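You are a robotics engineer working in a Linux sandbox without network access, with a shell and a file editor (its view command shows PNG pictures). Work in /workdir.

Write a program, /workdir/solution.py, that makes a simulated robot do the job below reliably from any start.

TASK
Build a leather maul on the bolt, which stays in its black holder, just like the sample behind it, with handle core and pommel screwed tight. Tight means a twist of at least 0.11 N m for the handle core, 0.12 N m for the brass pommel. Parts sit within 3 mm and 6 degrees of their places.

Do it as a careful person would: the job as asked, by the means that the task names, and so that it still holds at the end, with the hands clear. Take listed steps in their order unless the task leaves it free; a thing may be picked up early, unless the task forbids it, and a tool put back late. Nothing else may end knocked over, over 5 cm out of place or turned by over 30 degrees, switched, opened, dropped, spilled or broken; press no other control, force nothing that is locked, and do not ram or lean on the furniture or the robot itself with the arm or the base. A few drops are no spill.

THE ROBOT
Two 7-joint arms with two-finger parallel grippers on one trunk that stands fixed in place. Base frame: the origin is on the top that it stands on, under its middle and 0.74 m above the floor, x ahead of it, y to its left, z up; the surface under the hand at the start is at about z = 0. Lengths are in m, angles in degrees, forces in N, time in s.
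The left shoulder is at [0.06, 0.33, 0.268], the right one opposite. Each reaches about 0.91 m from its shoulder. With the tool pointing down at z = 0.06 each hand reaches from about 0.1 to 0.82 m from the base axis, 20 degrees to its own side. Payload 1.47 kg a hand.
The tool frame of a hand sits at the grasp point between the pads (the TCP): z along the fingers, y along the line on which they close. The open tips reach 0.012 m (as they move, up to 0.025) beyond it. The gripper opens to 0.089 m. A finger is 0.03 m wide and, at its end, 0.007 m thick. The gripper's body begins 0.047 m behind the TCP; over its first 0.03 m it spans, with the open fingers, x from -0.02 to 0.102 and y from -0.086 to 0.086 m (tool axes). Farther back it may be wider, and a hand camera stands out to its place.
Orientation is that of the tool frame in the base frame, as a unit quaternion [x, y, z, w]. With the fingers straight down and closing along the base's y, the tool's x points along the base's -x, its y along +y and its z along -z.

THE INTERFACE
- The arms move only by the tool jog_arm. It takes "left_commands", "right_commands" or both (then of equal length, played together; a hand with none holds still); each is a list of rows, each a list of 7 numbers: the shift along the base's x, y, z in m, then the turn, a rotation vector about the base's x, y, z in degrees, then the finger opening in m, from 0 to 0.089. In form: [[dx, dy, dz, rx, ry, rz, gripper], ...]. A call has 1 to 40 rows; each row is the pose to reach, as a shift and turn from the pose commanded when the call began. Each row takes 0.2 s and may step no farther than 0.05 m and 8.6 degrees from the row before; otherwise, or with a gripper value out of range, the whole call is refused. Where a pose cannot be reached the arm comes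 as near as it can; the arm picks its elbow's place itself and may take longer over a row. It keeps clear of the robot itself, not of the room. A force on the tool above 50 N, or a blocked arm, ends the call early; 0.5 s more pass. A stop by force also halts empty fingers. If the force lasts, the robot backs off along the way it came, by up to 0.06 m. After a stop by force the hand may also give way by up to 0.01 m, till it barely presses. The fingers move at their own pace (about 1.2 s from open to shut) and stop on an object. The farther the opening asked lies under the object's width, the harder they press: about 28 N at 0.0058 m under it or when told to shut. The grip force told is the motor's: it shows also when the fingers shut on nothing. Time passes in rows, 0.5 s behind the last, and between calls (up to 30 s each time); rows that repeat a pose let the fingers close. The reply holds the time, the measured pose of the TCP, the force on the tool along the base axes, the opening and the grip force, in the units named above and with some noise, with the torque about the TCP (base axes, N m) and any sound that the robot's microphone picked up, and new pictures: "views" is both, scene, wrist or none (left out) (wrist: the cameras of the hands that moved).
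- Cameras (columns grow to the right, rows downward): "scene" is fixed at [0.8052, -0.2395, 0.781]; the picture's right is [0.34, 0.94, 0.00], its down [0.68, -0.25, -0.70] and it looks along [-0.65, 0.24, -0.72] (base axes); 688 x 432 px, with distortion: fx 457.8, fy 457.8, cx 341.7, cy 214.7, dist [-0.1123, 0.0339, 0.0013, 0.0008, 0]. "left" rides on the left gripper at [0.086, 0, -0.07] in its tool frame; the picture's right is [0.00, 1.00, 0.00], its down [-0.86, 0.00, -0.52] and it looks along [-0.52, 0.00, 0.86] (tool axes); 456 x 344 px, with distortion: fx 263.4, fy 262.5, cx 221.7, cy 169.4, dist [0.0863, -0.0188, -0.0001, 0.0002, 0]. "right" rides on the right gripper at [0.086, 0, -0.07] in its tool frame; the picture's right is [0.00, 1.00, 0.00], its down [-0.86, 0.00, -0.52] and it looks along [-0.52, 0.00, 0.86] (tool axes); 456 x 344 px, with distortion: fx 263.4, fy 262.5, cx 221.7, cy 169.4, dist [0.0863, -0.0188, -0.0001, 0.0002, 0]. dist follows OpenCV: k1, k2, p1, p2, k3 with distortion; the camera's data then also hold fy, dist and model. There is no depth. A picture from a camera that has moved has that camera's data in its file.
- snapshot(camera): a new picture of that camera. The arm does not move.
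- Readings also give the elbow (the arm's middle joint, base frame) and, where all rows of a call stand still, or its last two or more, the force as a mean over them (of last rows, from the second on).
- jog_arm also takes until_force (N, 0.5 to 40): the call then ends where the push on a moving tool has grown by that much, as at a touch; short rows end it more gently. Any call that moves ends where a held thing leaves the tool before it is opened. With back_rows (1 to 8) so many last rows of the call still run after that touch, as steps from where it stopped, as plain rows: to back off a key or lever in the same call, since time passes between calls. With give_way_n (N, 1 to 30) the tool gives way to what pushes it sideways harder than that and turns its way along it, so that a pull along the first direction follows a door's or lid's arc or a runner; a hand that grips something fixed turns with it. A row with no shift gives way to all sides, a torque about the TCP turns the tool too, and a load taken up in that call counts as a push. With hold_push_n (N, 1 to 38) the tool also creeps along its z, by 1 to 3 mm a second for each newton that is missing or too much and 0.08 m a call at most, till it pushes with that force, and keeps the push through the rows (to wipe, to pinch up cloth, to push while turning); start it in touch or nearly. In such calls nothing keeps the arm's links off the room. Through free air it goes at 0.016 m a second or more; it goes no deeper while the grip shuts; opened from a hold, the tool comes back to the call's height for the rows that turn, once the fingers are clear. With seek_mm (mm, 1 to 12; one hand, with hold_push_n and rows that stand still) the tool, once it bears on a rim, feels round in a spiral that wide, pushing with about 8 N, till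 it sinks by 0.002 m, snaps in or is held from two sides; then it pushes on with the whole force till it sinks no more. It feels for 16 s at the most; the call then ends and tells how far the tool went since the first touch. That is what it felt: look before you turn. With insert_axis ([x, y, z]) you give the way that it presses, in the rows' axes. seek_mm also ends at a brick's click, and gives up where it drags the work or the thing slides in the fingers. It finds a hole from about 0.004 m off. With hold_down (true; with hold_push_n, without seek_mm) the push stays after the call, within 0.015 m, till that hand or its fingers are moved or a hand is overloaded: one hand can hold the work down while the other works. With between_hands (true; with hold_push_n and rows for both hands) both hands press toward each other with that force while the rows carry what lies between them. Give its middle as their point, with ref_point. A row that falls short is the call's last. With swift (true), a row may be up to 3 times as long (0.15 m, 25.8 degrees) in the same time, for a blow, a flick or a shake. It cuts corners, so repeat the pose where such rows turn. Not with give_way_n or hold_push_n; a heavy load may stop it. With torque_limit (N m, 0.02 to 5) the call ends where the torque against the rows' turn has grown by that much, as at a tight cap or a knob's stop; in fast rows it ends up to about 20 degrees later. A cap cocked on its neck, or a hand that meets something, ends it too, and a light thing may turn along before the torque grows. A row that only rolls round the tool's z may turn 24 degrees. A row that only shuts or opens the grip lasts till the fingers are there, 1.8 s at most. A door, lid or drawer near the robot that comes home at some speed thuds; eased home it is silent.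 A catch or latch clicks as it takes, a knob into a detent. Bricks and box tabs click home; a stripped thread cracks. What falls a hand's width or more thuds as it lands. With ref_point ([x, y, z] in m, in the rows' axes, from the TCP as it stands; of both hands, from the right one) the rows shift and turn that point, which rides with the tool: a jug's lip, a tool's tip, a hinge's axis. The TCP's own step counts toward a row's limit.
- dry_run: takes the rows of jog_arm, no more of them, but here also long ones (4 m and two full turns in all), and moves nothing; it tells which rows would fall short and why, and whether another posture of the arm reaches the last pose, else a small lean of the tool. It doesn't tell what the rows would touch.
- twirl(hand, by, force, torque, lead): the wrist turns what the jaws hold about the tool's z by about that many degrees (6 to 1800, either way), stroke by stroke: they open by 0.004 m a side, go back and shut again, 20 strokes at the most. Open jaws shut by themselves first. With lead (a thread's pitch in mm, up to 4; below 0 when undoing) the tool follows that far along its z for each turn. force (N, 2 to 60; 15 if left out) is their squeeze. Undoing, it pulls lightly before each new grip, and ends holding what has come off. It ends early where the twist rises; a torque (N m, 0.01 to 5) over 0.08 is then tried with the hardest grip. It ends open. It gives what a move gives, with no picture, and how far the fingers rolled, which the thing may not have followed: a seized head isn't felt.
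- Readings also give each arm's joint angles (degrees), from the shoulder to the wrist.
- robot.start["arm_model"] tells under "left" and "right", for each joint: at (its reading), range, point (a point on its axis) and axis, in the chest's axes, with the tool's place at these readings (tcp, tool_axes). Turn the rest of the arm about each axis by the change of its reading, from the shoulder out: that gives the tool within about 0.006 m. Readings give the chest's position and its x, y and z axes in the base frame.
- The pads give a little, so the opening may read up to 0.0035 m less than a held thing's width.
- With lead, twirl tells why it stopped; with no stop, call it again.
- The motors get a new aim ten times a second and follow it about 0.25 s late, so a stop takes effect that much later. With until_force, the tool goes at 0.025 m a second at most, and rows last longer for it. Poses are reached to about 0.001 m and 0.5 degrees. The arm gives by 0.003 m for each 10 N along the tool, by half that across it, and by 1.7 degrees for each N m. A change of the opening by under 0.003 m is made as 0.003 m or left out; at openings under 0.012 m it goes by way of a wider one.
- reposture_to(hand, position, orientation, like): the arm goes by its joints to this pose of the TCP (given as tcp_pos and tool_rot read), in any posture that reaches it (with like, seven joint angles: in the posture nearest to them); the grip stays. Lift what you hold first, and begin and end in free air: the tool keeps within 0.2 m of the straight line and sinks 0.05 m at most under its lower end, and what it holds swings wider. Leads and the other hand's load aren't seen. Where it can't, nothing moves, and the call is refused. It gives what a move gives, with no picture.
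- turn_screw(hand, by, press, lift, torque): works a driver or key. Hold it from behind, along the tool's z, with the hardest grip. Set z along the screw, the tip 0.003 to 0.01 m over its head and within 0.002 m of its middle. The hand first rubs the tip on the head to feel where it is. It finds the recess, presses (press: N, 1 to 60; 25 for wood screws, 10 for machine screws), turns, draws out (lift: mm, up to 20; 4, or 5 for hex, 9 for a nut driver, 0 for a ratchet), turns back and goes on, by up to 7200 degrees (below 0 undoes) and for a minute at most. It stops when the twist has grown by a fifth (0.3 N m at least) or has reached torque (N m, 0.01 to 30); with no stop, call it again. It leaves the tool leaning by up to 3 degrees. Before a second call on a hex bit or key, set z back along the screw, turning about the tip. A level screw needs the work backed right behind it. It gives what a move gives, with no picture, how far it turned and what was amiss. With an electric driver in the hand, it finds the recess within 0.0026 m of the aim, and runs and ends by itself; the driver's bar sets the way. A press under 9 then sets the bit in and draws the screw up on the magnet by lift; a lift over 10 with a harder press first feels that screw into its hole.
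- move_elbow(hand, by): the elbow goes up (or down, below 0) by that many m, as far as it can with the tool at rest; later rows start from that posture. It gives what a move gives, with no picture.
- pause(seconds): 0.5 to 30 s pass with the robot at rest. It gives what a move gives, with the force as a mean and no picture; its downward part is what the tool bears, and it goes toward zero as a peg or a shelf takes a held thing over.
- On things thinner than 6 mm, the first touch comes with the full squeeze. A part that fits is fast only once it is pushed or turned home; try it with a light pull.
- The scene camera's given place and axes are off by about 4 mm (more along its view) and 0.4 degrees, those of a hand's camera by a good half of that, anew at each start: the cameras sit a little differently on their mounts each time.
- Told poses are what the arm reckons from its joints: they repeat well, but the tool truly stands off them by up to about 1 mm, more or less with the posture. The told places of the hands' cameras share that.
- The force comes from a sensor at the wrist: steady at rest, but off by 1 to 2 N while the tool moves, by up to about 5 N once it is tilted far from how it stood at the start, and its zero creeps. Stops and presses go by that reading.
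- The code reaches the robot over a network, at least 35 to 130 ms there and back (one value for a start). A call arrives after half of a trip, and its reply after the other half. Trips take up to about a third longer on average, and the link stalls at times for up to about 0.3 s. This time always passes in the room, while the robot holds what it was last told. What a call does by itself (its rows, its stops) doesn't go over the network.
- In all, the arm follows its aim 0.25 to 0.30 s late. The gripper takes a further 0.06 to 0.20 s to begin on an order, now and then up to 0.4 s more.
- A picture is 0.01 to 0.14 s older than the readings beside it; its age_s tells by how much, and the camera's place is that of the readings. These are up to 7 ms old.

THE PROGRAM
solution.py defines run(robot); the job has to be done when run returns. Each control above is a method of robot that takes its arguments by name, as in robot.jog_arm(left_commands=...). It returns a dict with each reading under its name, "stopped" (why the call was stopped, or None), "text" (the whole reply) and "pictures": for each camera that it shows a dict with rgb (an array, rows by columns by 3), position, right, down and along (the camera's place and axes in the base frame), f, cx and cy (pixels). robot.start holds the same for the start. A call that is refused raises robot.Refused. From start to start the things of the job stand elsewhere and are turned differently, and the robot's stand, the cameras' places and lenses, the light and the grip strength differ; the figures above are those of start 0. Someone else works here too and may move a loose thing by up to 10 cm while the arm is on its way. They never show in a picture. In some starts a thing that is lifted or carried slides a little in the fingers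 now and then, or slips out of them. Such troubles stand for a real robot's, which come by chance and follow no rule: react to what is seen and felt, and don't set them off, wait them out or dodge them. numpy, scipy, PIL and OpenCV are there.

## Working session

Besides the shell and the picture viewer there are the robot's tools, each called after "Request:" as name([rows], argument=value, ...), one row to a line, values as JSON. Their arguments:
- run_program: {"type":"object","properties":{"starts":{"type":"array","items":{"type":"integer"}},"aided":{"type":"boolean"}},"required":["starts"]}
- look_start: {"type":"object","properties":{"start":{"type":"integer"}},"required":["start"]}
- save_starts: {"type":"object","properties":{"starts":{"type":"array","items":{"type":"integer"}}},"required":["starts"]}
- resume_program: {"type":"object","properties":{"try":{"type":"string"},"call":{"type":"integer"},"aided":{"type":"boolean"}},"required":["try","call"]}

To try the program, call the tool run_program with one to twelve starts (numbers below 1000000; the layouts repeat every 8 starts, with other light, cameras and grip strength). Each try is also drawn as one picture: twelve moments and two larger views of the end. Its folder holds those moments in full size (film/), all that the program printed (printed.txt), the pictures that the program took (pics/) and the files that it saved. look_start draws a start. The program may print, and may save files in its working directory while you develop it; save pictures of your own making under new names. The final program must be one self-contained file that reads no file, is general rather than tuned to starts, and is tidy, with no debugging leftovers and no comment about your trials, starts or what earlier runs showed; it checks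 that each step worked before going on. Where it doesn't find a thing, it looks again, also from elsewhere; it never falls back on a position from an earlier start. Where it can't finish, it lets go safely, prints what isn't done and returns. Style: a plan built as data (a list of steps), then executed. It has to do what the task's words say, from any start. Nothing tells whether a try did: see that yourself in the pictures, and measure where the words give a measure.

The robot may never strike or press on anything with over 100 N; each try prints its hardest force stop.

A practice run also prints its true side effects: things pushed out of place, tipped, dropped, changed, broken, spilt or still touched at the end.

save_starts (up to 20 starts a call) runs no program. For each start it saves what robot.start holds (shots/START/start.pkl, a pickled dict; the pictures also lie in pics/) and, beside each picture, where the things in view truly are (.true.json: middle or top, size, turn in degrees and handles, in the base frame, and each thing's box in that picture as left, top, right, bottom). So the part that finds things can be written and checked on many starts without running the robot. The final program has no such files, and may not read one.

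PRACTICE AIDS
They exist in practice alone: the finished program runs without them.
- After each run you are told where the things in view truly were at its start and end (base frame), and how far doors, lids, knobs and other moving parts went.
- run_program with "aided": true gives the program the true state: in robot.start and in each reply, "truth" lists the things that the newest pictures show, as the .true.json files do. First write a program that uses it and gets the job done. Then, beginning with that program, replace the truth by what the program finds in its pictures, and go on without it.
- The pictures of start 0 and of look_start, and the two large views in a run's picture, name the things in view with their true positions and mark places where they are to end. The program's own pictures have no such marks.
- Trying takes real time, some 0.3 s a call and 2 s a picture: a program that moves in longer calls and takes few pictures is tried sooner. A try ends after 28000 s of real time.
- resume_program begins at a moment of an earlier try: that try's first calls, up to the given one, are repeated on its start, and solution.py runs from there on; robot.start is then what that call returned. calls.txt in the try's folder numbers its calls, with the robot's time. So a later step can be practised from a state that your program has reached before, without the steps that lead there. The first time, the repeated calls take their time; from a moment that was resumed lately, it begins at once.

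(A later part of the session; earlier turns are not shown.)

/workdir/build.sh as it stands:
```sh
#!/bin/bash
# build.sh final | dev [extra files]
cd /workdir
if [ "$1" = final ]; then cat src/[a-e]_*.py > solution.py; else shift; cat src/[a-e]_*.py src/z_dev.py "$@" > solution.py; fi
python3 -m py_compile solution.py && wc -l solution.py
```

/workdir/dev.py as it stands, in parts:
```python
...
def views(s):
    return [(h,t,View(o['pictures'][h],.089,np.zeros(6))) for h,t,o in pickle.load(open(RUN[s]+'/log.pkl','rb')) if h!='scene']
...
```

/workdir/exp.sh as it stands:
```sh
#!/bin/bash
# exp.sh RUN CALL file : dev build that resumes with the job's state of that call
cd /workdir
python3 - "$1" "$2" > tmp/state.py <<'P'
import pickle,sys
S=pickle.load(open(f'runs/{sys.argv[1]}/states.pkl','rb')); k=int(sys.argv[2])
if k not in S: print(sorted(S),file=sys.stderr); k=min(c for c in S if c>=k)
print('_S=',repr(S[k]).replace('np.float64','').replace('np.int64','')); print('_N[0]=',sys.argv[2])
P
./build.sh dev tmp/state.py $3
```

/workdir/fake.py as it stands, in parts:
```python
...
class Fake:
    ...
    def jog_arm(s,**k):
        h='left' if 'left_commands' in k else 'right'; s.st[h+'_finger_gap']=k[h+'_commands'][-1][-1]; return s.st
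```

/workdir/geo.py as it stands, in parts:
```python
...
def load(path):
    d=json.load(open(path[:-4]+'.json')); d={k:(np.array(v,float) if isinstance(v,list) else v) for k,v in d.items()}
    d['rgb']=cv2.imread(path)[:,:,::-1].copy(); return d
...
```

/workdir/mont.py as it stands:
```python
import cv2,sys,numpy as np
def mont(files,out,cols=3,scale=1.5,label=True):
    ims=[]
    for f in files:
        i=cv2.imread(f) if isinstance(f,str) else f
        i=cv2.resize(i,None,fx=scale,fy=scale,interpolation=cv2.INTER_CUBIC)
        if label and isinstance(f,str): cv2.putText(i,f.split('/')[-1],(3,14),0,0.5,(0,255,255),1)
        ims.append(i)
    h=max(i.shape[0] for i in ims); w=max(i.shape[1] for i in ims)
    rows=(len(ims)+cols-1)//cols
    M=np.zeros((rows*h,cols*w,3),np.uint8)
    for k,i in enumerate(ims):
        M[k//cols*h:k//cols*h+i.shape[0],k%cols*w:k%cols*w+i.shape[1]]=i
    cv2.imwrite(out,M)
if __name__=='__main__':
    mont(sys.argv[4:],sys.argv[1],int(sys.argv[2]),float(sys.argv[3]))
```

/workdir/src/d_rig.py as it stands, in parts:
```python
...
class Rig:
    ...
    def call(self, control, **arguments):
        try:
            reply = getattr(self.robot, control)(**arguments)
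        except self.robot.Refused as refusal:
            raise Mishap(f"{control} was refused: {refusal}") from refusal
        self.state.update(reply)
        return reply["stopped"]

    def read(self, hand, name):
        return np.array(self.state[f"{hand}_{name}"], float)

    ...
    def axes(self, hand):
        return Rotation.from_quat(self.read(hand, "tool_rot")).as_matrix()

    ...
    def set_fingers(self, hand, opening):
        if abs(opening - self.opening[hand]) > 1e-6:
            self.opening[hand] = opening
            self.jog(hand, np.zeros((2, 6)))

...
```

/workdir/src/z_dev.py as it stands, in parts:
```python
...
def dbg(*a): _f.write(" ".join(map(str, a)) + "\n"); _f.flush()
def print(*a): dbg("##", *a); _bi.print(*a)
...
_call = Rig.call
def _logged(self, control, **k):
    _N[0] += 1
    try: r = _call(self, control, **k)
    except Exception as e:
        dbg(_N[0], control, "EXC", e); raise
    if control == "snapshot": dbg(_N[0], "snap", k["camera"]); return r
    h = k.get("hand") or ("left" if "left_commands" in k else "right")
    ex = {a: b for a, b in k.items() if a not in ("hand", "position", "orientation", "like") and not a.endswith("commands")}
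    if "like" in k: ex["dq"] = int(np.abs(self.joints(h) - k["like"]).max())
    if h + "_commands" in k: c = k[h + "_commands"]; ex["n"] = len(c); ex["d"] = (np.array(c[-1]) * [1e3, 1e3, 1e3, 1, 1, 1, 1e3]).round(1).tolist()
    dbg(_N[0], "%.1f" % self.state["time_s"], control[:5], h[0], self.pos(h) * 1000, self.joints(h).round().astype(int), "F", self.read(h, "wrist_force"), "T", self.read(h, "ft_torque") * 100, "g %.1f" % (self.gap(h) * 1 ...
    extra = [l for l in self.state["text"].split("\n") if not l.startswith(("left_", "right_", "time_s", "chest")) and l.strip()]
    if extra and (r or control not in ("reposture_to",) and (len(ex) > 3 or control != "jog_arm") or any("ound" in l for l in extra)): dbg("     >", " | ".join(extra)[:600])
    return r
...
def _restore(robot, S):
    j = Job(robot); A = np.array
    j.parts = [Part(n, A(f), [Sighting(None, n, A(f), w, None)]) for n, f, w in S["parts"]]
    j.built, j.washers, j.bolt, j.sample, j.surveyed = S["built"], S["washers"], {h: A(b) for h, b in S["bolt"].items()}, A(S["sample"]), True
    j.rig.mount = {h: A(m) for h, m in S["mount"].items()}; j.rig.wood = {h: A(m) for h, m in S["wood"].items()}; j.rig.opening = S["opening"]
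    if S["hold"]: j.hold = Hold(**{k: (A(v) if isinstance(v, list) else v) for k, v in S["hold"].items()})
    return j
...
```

```bash
cd /workdir; d=$(ls -d runs/* | tail -1); echo $d; grep -E 'Tz|====|grasp|##|stopped|>|seek|end|Error' $d/dbg.txt | cut -c1-250; tail -12 $d/dbg.txt | cut -c1-200
```

```text
runs/009_start0
   Tz 0.000 yaw 168.5
   Tz -0.010 yaw 167.0
   Tz 0.000 yaw 165.3
   Tz 0.010 yaw 163.7
   Tz 0.077 yaw 162.5
   Tz 0.065 yaw 161.0
   Tz 0.065 yaw 159.6
   Tz 0.075 yaw 158.1
   Tz 0.075 yaw 156.7
   Tz 0.003 yaw 156.2
===== thread black washer after call 221 real 528
  grasp black washer [339.7 124.7] right tilt 0 clear 20 [ 58  29   0 114   0  37  -2]
===== thread tan washer after call 245 real 581
  grasp tan washer [357.7  21.6] right tilt 0 clear 20 [ 50  19   0 131   0  31   0]
===== thread brown washer after call 265 real 624
  grasp brown washer [122.  178.8] right tilt 0 clear 20 [ 83  26   0 119   0  35   3]
===== thread brown washer after call 285 real 670
  grasp brown washer [252.6 241. ] right tilt 0 clear 20 [71 40  0 95  0 45  1]
===== thread red washer after call 305 real 710
  grasp red washer [374.3 210.5] right tilt 0 clear 20 [60 44  0 87  0 49  0]
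===== thread tan washer after call 325 real 752
  grasp tan washer [150.5 244.7] right tilt 0 clear 20 [ 81  36   0 101   0  43   1]
## the fingers did not close on the tan washer; trying again
===== thread tan washer after call 337 real 770
  grasp tan washer [150.6 244.8] right tilt 0 clear 20 [ 81  36   0 101   0  43   1]
## the fingers did not close on the tan washer; trying again
===== thread tan washer after call 347 real 783
  grasp tan washer [150.6 245. ] right tilt 0 clear 20 [ 81  37   0 101   0  43   1]
## the fingers did not close on the tan washer; trying again
===== thread tan washer after call 357 real 796
  grasp tan washer [150.5 244.9] right tilt 0 clear 20 [ 81  37   0 101   0  43   1]
## the fingers did not close on the tan washer; trying again
===== thread tan washer after call 367 real 812
  grasp tan washer [150.1 244.9] right tilt 0 clear 20 [ 81  36   0 101   0  43   1]
## the fingers did not close on the tan washer; trying again
===== thread tan washer after call 377 real 827
  grasp tan washer [150.3 244.8] right tilt 0 clear 20 [ 81  36   0 101   0  43   1]
## the fingers did not close on the tan washer; trying again
===== thread tan washer after call 387 real 843
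  grasp tan washer [150.5 244.9] right tilt 0 clear 20 [ 81  36   0 101   0  43   1]
## the fingers did not close on the tan washer; trying again
===== thread tan washer after call 397 real 860
  grasp tan washer [150.6 245.1] right tilt 0 clear 20 [ 81  37   0 101   0  43   1]
## the fingers did not close on the tan washer; trying again
<run_path>.Mishap: the fingers did not close on the tan washer
end real 876
    ~~~~~~~~~~^^^^^^
  File "solution.py", line 1217, in fetch
    self.take(name)
    ~~~~~~~~~^^^^^^
  File "solution.py", line 1161, in take
    self.close_on(part, reach)
    ~~~~~~~~~~~~~^^^^^^^^^^^^^
  File "solution.py", line 1179, in close_on
    raise Mishap(f"the fingers did not close on the {part.name}")
<run_path>.Mishap: the fingers did not close on the tan washer

end real 876
```

```bash
cd /workdir; d=runs/009_start0; sed -n 1,24p $d/dbg.txt | cut -c1-170; echo; sed -n '/after call 221/,/after call 245/p' $d/dbg.txt | cut -c1-190; sed -n '/after call 325/,/after call 337/p' $d/dbg.txt | cut -c1-190; python3 - <<'E'
import pickle,numpy as np
np.set_printoptions(precision=2,suppress=True)
from mont import mont
E=pickle.load(open('runs/009_start0/err.pkl','rb'))
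for k in ('jog','follow'):
    a=np.array([np.r_[e[3]*1000,e[4]] for e in E if e[0]==k and not e[5]]); print(k,len(a),a.mean(0),a.std(0),abs(a).max(0))
V=pickle.load(open('runs/009_start0/views.pkl','rb'))
sel=V[0:5]+V[18:25]
mont([v['pic']['rgb'][:,:,::-1].copy() for v in sel],'tmp/m.png',4,1.0)
E
```

```text
210 419.9 jog_a l [225.8   0.5 199.6] [  99  -21  -34  139  -13   59 -118] F [-0.7 -1.2  0.1] T [14. -9.  0.] g 14.1 {n: 2, d: [0.0, 0.0, 0.0, 0.0, 0.0, 0.0, 4.0]} 
   Tz 0.000 yaw 168.5
211 425.4 jog_a l [225.8   0.4 199.6] [  99  -21  -34  139  -13   59 -119] F [-0.9 -1.1  0.1] T [16. -8. -1.] g 14.1 {n: 2, d: [0.0, 0.0, 0.0, 0.0, 0.0, -1.5, 4.0]} 
   Tz -0.010 yaw 167.0
212 430.8 jog_a l [225.7   0.4 199.6] [  99  -21  -34  139  -13   59 -121] F [-0.7 -0.8  0. ] T [  9. -12.   1.] g 14.1 {n: 2, d: [0.0, 0.0, 0.0, 0.0, 0.0, -1.5, 4.0]} 
   Tz 0.000 yaw 165.3
213 436.3 jog_a l [225.8   0.3 199.6] [ 100  -21  -34  139  -13   59 -122] F [-0.4 -0.9 -0.3] T [ 7. -9.  3.] g 14.1 {n: 2, d: [0.0, 0.0, 0.0, 0.0, 0.0, -1.5, 4.0]} 
   Tz 0.010 yaw 163.7
214 441.7 jog_a l [225.8   0.2 199.6] [ 100  -21  -34  139  -13   59 -123] F [-0.4 -1.1 -0.2] T [13. -6. 12.] g 14.1 {n: 2, d: [0.0, 0.0, 0.0, 0.0, 0.0, -1.5, 4.0]} 
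   Tz 0.077 yaw 162.5
215 447.2 jog_a l [225.9   0.1 199.6] [ 100  -21  -34  139  -13   59 -125] F [-0.1 -1.2 -0.2] T [10. -7. 10.] g 14.1 {n: 2, d: [0.0, 0.0, 0.0, 0.0, 0.0, -1.5, 4.0]} 
   Tz 0.065 yaw 161.0
216 452.6 jog_a l [225.9   0.  199.6] [ 100  -21  -35  139  -13   59 -126] F [-0.3 -0.8 -0.3] T [ 5. -8.  8.] g 14.1 {n: 2, d: [0.0, 0.0, 0.0, 0.0, 0.0, -1.5, 4.0]} 
   Tz 0.065 yaw 159.6
217 458.1 jog_a l [226.    0.1 200. ] [ 100  -21  -35  139  -13   59 -128] F [-0.2 -0.9 -0.3] T [ 7. -9. 10.] g 14.1 {n: 2, d: [0.0, 0.0, 0.0, 0.0, 0.0, -1.5, 4.0]} 
   Tz 0.075 yaw 158.1
218 463.6 jog_a l [225.7   0.3 200. ] [ 100  -21  -35  139  -13   59 -129] F [ 0.3 -1.1 -0.4] T [ 9. -6.  9.] g 14.1 {n: 2, d: [0.0, 0.0, 0.0, 0.0, 0.0, -1.5, 4.0]} 
   Tz 0.075 yaw 156.7
219 469.4 jog_a l [225.8   0.2 200. ] [ 100  -21  -35  139  -13   59 -129] F [-0.2 -0.6 -0.5] T [ 9. -5.  0.] g 25.9 {n: 2, d: [0.0, 0.0, 0.0, 0.0, 0.0, 0.0, 26.0]} 
   Tz 0.003 yaw 156.2
220 475.5 jog_a l [225.    0.3 284.2] [ 101  -26  -32  128  -13   74 -128] F [-0.5 -0.4 -0.4] T [ 6. -8.  0.] g 25.9 {n: 5, d: [0.0, 0.0, 84.4, 0.0, 0.0, 0.0, 26.0]} 
221 snap left
===== thread black washer after call 221 real 528
  grasp black washer [339.7 124.7] right tilt 0 clear 20 [ 58  29   0 114   0  37  -2]

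===== thread black washer after call 221 real 528
  grasp black washer [339.7 124.7] right tilt 0 clear 20 [ 58  29   0 114   0  37  -2]
222 478.9 jog_a r [ 468.7 -565.   391.2] [  84    0 -114   90    0   90    0] F [-0.8  0.   0.6] T [  1. -11.   0.] g 43.5 {n: 2, d: [0.0, 0.0, 0.0, 0.0, 0.0, 0.0, 44.0]} 
223 481.4 repos l [473.1 184.7 381.1] [ 96 -20 -65  98 -14  90 -66] F [-0.4 -0.7 -0.4] T [ 9. -6.  1.] g 25.9 {dq: 2} 
224 483.7 repos l [494.3 516.3 467.8] [ 96 -20 -97  69 -21 107   1] F [-0.5 -0.7 -0.4] T [11. -8.  1.] g 25.9 {dq: 2} 
225 485.1 repos l [467.3 566.2 391.8] [  84    0 -114   90    0   90    0] F [-0.6 -0.8 -0.4] T [12. -9.  0.] g 25.9 {dq: 10} 
226 487.0 repos r [ 561.3 -325.   352.6] [ 72   4 -72  96  -2  79   0] F [-0.8  0.3  0.3] T [ -3. -11.   0.] g 43.5 {dq: 4} 
227 488.6 repos r [519.9 -70.  259.9] [ 65  10 -36 102  -1  67   0] F [-1.   0.2  0.4] T [ -1. -13.   1.] g 43.5 {dq: 2} 
228 490.3 repos r [339.1 125.1 161.2] [ 57  16   2 108  -1  56  -1] F [-0.8  0.5  0.2] T [ -7. -11.  -1.] g 43.5 {dq: 1} 
229 snap right
230 492.0 repos r [340.  124.8  66.5] [ 59  24   0 113   0  43  -2] F [-1.   0.   0.3] T [  2. -14.   0.] g 43.5 {dq: 0} 
231 snap right
232 493.5 jog_a r [339.5 123.9  48.6] [ 59  26   0 114   0  40  -2] F [-0.6  0.3  0.4] T [-5. -8. -1.] g 43.5 {until_force: 6, n: 1, d: [-0.4, -0.4, -18.0, -0.0, 0.0, 0.0, 44.0]} 
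233 495.8 jog_a r [339.8 124.1  26.4] [ 58  29   0 114   0  37  -2] F [-1.2  0.4  0.4] T [ -5. -17.   0.] g 43.5 {until_force: 6, n: 8, d: [0.0, 0.0, -22.0, -0.0, 0.0, -0.0, 44.0]} 
234 498.0 jog_a r [339.8 124.1  26.2] [ 58  29   0 114   0  37  -2] F [-0.9  0.4  0.4] T [ -4. -14.   0.] g 31.7 {n: 2, d: [0.0, 0.0, 0.0, 0.0, 0.0, 0.0, 24.0]} 
235 499.5 jog_a r [339.7 124.5  66.8] [ 58  24   0 113   0  43  -2] F [-0.7  0.4  0.1] T [ -5. -10.  -1.] g 31.7 {n: 4, d: [0.4, 0.4, 40.0, 0.0, 0.0, 0.0, 24.0]} 
236 500.6 repos r [339.6 124.9 162.3] [ 58  16   1 108   0  56  -2] F [-0.8  0.4  0.6] T [ -5. -10.  -1.] g 31.7 {dq: 1} 
237 502.3 repos r [225.   -0.1 305. ] [ 61 -21   2 125   1  76   3] F [-1.   0.3  0.3] T [ -3. -14.  -1.] g 31.7 {dq: 2} 
238 snap right
239 503.5 jog_a r [224.9  -0.1 269.6] [ 61 -21   2 131   1  70   2] F [-0.6 -0.1  0.1] T [ 2. -7. -1.] g 31.7 {n: 2, d: [-0.0, -0.0, -35.0, -0.0, 0.0, 0.0, 24.0]} 
240 504.9 jog_a r [225.3   0.2 252.2] [ 61 -20   2 133   1  67   2] F [-0.9  0.5  0.4] T [ -6. -12.   0.] g 31.7 {until_force: 6, n: 1, d: [0.0, 0.0, -18.0, 0.0, -0.0, -0.0, 24.0]} 
241 507.3 jog_a r [225.3   0.3 243.9] [ 61 -20   2 134   1  66   2] F [-0.8  0.5  0.4] T [ -7. -10.   0.] g 31.7 {until_force: 5, n: 9, d: [0.0, 0.0, -8.0, 0.0, 0.0, 0.0, 24.0]} 
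242 510.6 jog_a r [225.2   0.1 193.3] [ 60 -17   3 140   1  57   2] F [-0.7  0.4  0.4] T [ -4. -10.   0.] g 31.7 {until_force: 10, n: 13, d: [0.0, 0.0, -51.2, 0.0, 0.0, 0.0, 24.0]} 
243 512.1 jog_a r [225.2   0.1 193.2] [ 60 -17   3 140   1  57   2] F [-0.9  0.4  0.3] T [ -4. -13.   0.] g 43.5 {n: 2, d: [0.0, 0.0, 0.0, 0.0, 0.0, 0.0, 44.0]} 
244 513.7 jog_a r [224.5  -0.5 284.2] [ 60 -21   3 129   1  72   2] F [-0.8 -0.1  0. ] T [  3. -11.  -1.] g 43.5 {n: 5, d: [0.0, 0.0, 91.0, 0.0, 0.0, 0.0, 44.0]} 
245 snap right
===== thread tan washer after call 245 real 581
===== thread tan washer after call 325 real 752
  grasp tan washer [150.5 244.7] right tilt 0 clear 20 [ 81  36   0 101   0  43   1]
326 629.6 repos r [254.  108.6 276.7] [ 66   0   0 108   2  71   1] F [-0.6  0.3  0.4] T [-4. -7.  1.] g 44.0 {dq: 2} 
327 631.0 repos r [267.3 213.2 228.7] [74 22 -6 89  2 70  2] F [-0.1  0.   0.1] T [ 0. -1.  0.] g 44.0 {dq: 3} 
328 632.1 repos r [150.2 225.5 161.6] [ 81  21   0 100   0  58   1] F [-1.  -0.1 -0.1] T [  3. -11.  -1.] g 44.0 {dq: 0} 
329 snap right
330 633.6 repos r [150.5 244.9  66.2] [ 80  32   1 100  -1  48   2] F [ 0.   0.1 -0.1] T [-2.  2.  0.] g 44.0 {dq: 1} 
331 snap right
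332 635.1 jog_a r [150.4 244.7  48.1] [ 80  34   1 100  -1  45   2] F [-0.4  0.3  0.3] T [-3. -5.  0.] g 44.0 {until_force: 6, n: 1, d: [0.1, 0.1, -18.0, -0.0, 0.0, -0.0, 44.0]} 
333 636.4 jog_a r [150.6 244.9  45. ] [ 80  34   1 100  -1  45   2] F [-0.3  0.   0.1] T [ 2. -3.  0.] g 44.0 {until_force: 6, n: 8, d: [0.0, 0.0, -22.0, 0.0, 0.0, 0.0, 44.0]} 
334 638.2 jog_a r [150.5 244.9  44.9] [ 80  34   1 100  -1  45   2] F [-0.6  0.1  0.4] T [ 0. -8.  0.] g 24.0 {n: 2, d: [0.0, 0.0, 0.0, 0.0, 0.0, 0.0, 24.0]} 
335 639.7 jog_a r [150.5 244.9  44.9] [ 80  34   1 100  -1  45   2] F [-0.4  0.   0.2] T [ 1. -5.  0.] g 44.0 {n: 2, d: [0.0, 0.0, 0.0, 0.0, 0.0, 0.0, 44.0]} 
336 640.8 jog_a r [150.3 244.5  66.8] [ 80  32   2 100  -1  48   2] F [-0.5  0.1 -0.1] T [ 0. -6.  0.] g 44.0 {n: 2, d: [-0.1, -0.2, 21.6, 0.0, 0.0, 0.0, 44.0]} 
337 642.0 repos r [151.  225.8 161.3] [ 78  21   3 100  -1  58   1] F [-0.4  0.2 -0.2] T [-4. -4.  1.] g 44.0 {dq: 2} 
## the fingers did not close on the tan washer; trying again
===== thread tan washer after call 337 real 770
jog 102 [-0.02 -0.1  -0.04  0.   -0.06  0.04] [0.24 0.22 0.24 0.06 0.1  0.17] [0.82 0.69 0.7  0.16 0.26 0.48]
follow 45 [-0.02 -0.01 -0.09 -0.01 -0.02  0.1 ] [0.35 0.33 0.35 0.1  0.09 0.17] [0.75 0.77 0.85 0.2  0.26 0.34]
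```

View /workdir/tmp/m.png

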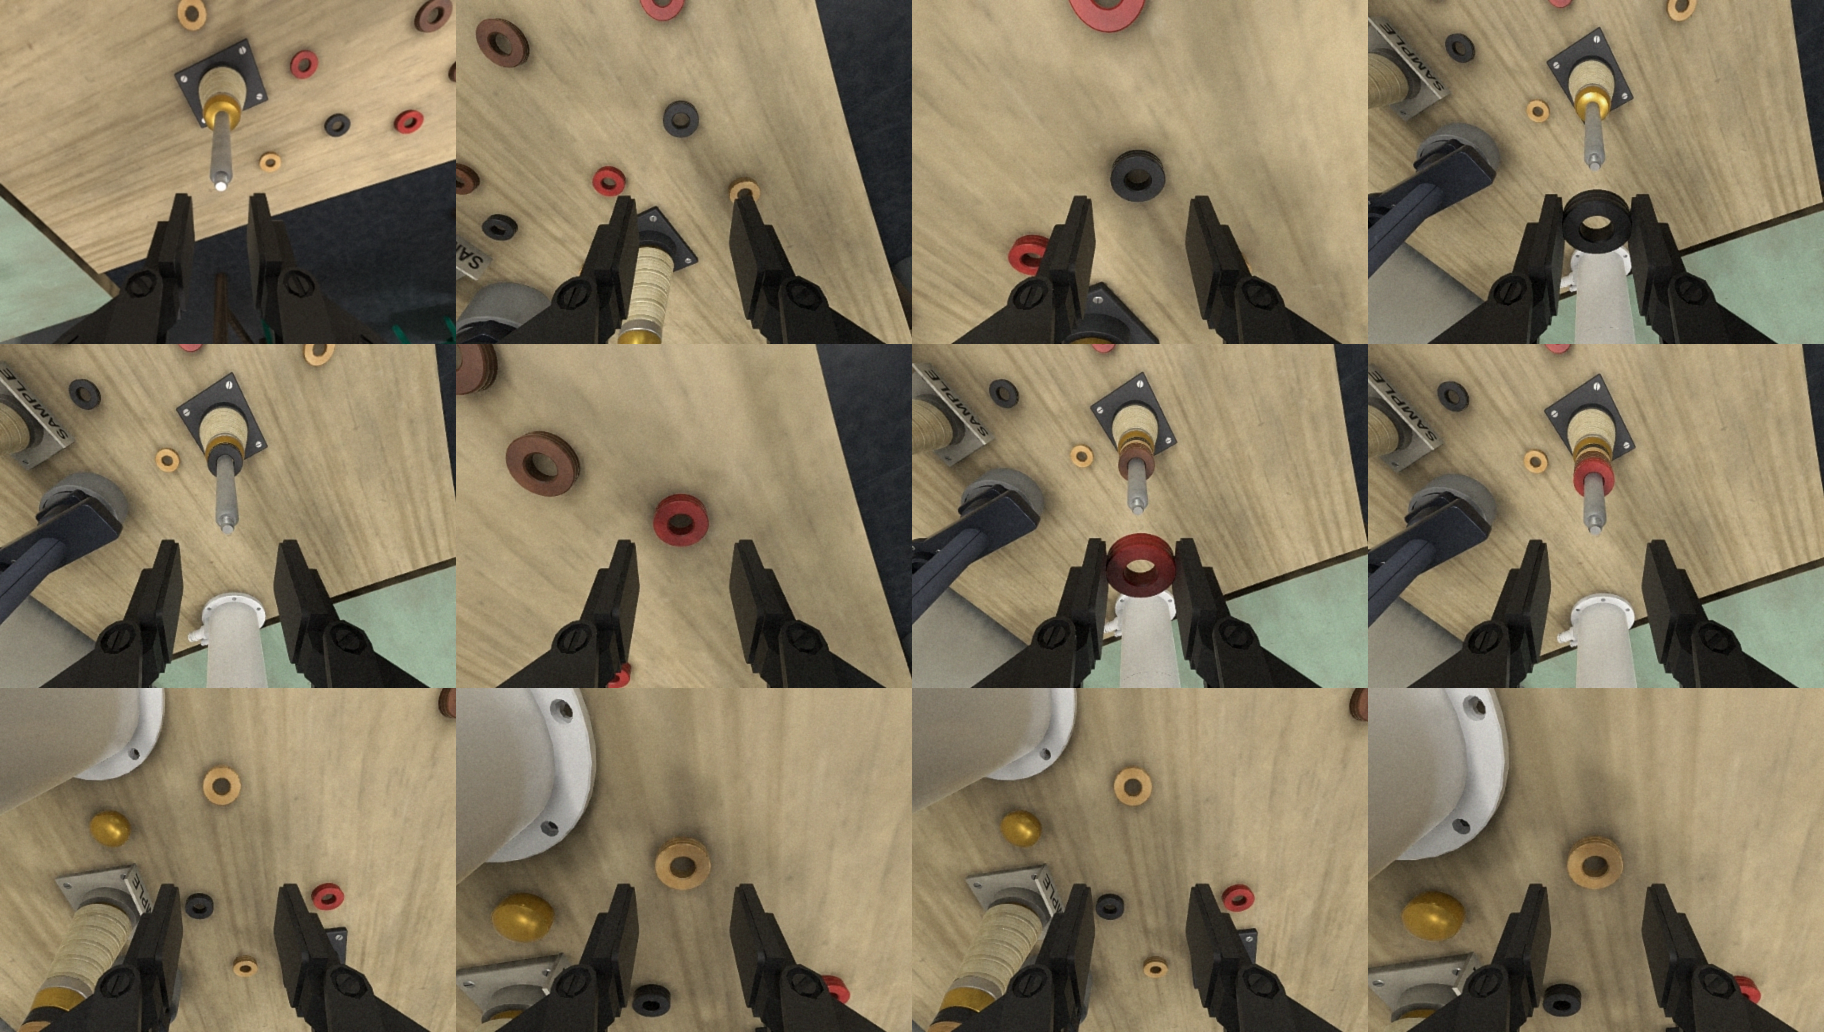

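```bash
cd /workdir; cat > tmp/e1.py <<'E'
def _experiment(robot):
    j=_restore(robot,_S); rig=j.rig; h='left'
    rig.opening[h]=0.022
    def T(full=False):
        _call(rig,"snapshot",camera=h)
        tr=rig.state.get('truth'); 
        if full: dbg(str(tr)[:1500])
        L=tr if isinstance(tr,list) else tr.get('things',tr)
        dbg('   yaw %.1f'%np.degrees(np.arctan2(rig.axes(h)[1,0],rig.axes(h)[0,0])),'grip',rig.read(h,'gripper_force'),[(t['name'],t.get('turn',t.get('yaw')),t['centre']) for t in L if 'washer' not in t['name'] and 'disc' not in t['name']])
    T(True)
    rig.set_fingers(h,0.0)
    T()
    for k in range(2):
        rig.jog(h,[[0,0,0,0,0,-2*k] for k in range(1,9)]); T()
    rig.set_fingers(h,0.022)
    for tq in (0.16,0.2,0.3):
        rig.call("twirl",hand=h,by=120,force=40,torque=tq,lead=1.5); T()
E
./exp.sh 008_start0 209 tmp/e1.py; sed -i 's/len(ex) > 3 or control != "jog_arm") or any("ound" in l for l in extra))/len(ex) > 3 or control != "jog_arm") or any(not l.startswith(("left joints allow", "right joints allow")) for l in extra))/' src/z_dev.py
```

```text
1383 solution.py
```

Request:
resume_program(try="runs/008_start0", call=209, aided=true)

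```text
start 0: the program ran to its end; ended at 490 s after 14 calls; force stops 0; side effects: none; picture: runs/010_start0/film.png
truly, at the start (base frame, m): wide brass plate middle [0.24, -0.314, 0.004], turned 92.0 degrees; largest rawhide disc middle [0.234, -0.114, 0.007], turned 112.0 degrees; large rawhide disc middle [0.138, -0.096, 0.007], turned 60.0 degrees; middling rawhide disc middle [0.106, -0.215, 0.007], turned 57.0 degrees; small rawhide disc middle [0.336, -0.086, 0.007], turned 126.0 degrees; smallest rawhide disc middle [0.208, -0.199, 0.007], turned 72.0 degrees; steel spacer middle [0.351, -0.321, 0.004], turned 129.0 degrees; leather washer middle [0.101, 0.114, 0.005], turned 100.0 degrees; leather washer middle [0.356, 0.021, 0.005], turned 120.0 degrees; leather washer middle [0.119, 0.179, 0.005], turned 95.0 degrees; leather washer middle [0.333, 0.329, 0.005], turned 92.0 degrees; leather washer middle [0.242, 0.103, 0.005], turned 126.0 degrees; leather washer middle [0.15, 0.245, 0.005], turned 68.0 degrees; leather washer middle [0.373, 0.211, 0.005], turned 88.0 degrees; leather washer middle [0.33, 0.275, 0.005], turned 105.0 degrees; leather washer middle [0.253, 0.242, 0.005], turned 110.0 degrees
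truly, at the end (base frame, m): largest rawhide disc middle [0.225, 0.001, 0.037], turned 118.0 degrees; large rawhide disc middle [0.225, 0.001, 0.051], turned 75.0 degrees; middling rawhide disc middle [0.225, 0.001, 0.065], turned 74.0 degrees; small rawhide disc middle [0.225, 0.001, 0.079], turned 114.0 degrees; smallest rawhide disc middle [0.225, 0.001, 0.093], turned 78.0 degrees; steel spacer middle [0.225, 0.0, 0.104], turned 122.0 degrees; leather washer middle [0.101, 0.114, 0.005], turned 100.0 degrees; leather washer middle [0.356, 0.021, 0.005], turned 120.0 degrees; leather washer middle [0.119, 0.179, 0.005], turned 95.0 degrees; leather washer middle [0.333, 0.329, 0.005], turned 92.0 degrees; leather washer middle [0.242, 0.103, 0.005], turned 126.0 degrees; leather washer middle [0.15, 0.245, 0.005], turned 68.0 degrees; leather washer middle [0.373, 0.211, 0.005], turned 88.0 degrees; leather washer middle [0.33, 0.275, 0.005], turned 105.0 degrees; leather washer middle [0.253, 0.242, 0.005], turned 110.0 degrees; leather washer middle [0.138, 0.002, 0.005], turned 123.0 degrees
```

```bash
cd /workdir; d=$(ls -d runs/* | tail -1); echo $d; cut -c1-700 $d/dbg.txt
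```

```text
runs/010_start0
[{'name': 'largest rawhide disc', 'centre': [0.225, 0.0, 0.037], 'size': [0.058, 0.058, 0.014], 'yaw': 123.0, 'tilt': 0, 'foot_top_z': [0.03, 0.044]}, {'name': 'large rawhide disc', 'centre': [0.225, 0.001, 0.051], 'size': [0.054, 0.054, 0.014], 'yaw': 80.0, 'tilt': 0, 'foot_top_z': [0.044, 0.058]}, {'name': 'middling rawhide disc', 'centre': [0.225, 0.001, 0.065], 'size': [0.05, 0.05, 0.014], 'yaw': 79.0, 'tilt': 0, 'foot_top_z': [0.058, 0.072]}, {'name': 'small rawhide disc', 'centre': [0.225, 0.001, 0.079], 'size': [0.046, 0.046, 0.014], 'yaw': 119.0, 'tilt': 0, 'foot_top_z': [0.072, 0.086]}, {'name': 'smallest rawhide disc', 'centre': [0.225, 0.001, 0.093], 'size': [0.042, 0.042, 0.014],
   yaw 168.5 grip 0.0 [('steel spacer', 127.0, [0.225, 0.0, 0.104])]
210 420.0 jog_a l [225.8   0.6 199.5] [  99  -21  -34  139  -13   59 -118] F [-0.5 -1.1 -0.1] T [11. -7. -1.] g 14.1 {n: 2, d: [0.0, 0.0, 0.0, 0.0, 0.0, 0.0, 0.0]} 
   yaw 168.5 grip 28.2 [('steel spacer', 127.0, [0.225, 0.001, 0.104])]
211 422.4 jog_a l [226.    0.  199.8] [ 101  -21  -36  139  -13   60 -133] F [ 0.6 -1.  -0.2] T [  6. -20.  13.] g 14.1 {n: 8, d: [0.0, 0.0, 0.0, 0.0, 0.0, -16.0, 0.0]} 
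   yaw 152.7 grip 28.3 [('steel spacer', 122.0, [0.225, 0.001, 0.104])]
212 424.8 jog_a l [225.7   0.2 199.9] [ 103  -22  -38  139  -14   60 -148] F [-0.2 -1.5 -0.1] T [  8. -10.  14.] g 14.1 {n: 8, d: [0.0, 0.0, 0.0, 0.0, 0.0, -16.0, 0.0]} 
   yaw 136.7 grip 27.8 [('steel spacer', 122.0, [0.224, 0.002, 0.104])]
213 426.3 jog_a l [225.8   0.3 199.9] [ 103  -22  -38  139  -14   60 -148] F [-0.6 -0.8 -0.4] T [11. -9. -1.] g 22.1 {n: 2, d: [0.0, 0.0, 0.0, 0.0, 0.0, 0.0, 22.0]} 
214 441.2 twirl l [225.8   0.4 199.5] [ 123  -31  -54  138  -27   64 -176] F [-0.5 -0.8 -0.5] T [12. -8.  0.] g 22.1 {by: 120, force: 40, torque: 0.16, lead: 1.5} the twist at the wrist rose to the torque asked for
     > fingers rolled: 26.0 | strokes: 2 | stopped: the twist at the wrist rose to the torque asked for
   yaw 98.0 grip 0.0 [('steel spacer', 123.0, [0.225, 0.0, 0.104])]
215 465.7 twirl l [225.7   0.9 199. ] [ 124  -31  -55  138  -28   64 -176] F [-0.4 -0.5 -0.2] T [ 7. -6. -1.] g 22.1 {by: 120, force: 40, torque: 0.2, lead: 1.5} 
     > fingers rolled: 120.0 | strokes: 2
   yaw 98.1 grip 0.0 [('steel spacer', 122.0, [0.225, 0.0, 0.104])]
216 489.4 twirl l [224.9   1.5 198.3] [ 123  -31  -54  139  -28   64 -175] F [-0.4 -0.5 -0.6] T [ 8. -7.  1.] g 22.1 {by: 120, force: 40, torque: 0.3, lead: 1.5} 
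     > fingers rolled: 120.0 | strokes: 2
   yaw 98.6 grip 0.1 [('steel spacer', 122.0, [0.225, 0.0, 0.104])]
end real 256
```

```bash
cd /workdir; cat > tmp/e1.py <<'E'
def _experiment(robot):
    j=_restore(robot,_S); rig=j.rig; h='right'
    rows=[[0,0,-0.003*k,0,0,0,0.044] for k in range(1,9)]
    o=robot.dry_run(right_commands=rows); dbg({k:v for k,v in o.items()})
    o=robot.jog_arm(right_commands=rows); dbg({k:v for k,v in o.items() if not k.startswith(('left','right','chest')) and k!='text'}); dbg(o['text'][-700:])
    t=_time.time()
    o=robot.dry_run(right_commands=[[0,0,0.003*k,0,0,0,0.044] for k in range(1,9)]); dbg({k:v for k,v in o.items()}, _time.time()-t)
    o=robot.dry_run(right_commands=[[0,0.003*k,0.003*k,0,0,0,0.044] for k in range(1,20)]); dbg({k:v for k,v in o.items()}, _time.time()-t)
    o=robot.dry_run(right_commands=[[0,0,0,0,0,8*k,0.044] for k in range(1,20)]); dbg({k:v for k,v in o.items()}, _time.time()-t)
E
./exp.sh 009_start0 332 tmp/e1.py; grep -n '^33[0-4] ' runs/009_start0/calls.txt; grep -n '635.1' runs/009_start0/calls.txt
```

```text
1375 solution.py
330:330 575.3 s snapshot
331:331 576.7 s jog_arm
332:332 579.0 s jog_arm
333:333 581.3 s jog_arm
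334:334 582.7 s jog_arm
372:372 635.1 s jog_arm[221, 245, 265, 285, 305, 325, 337, 347, 357, 367, 377, 387, 397, 407]
```

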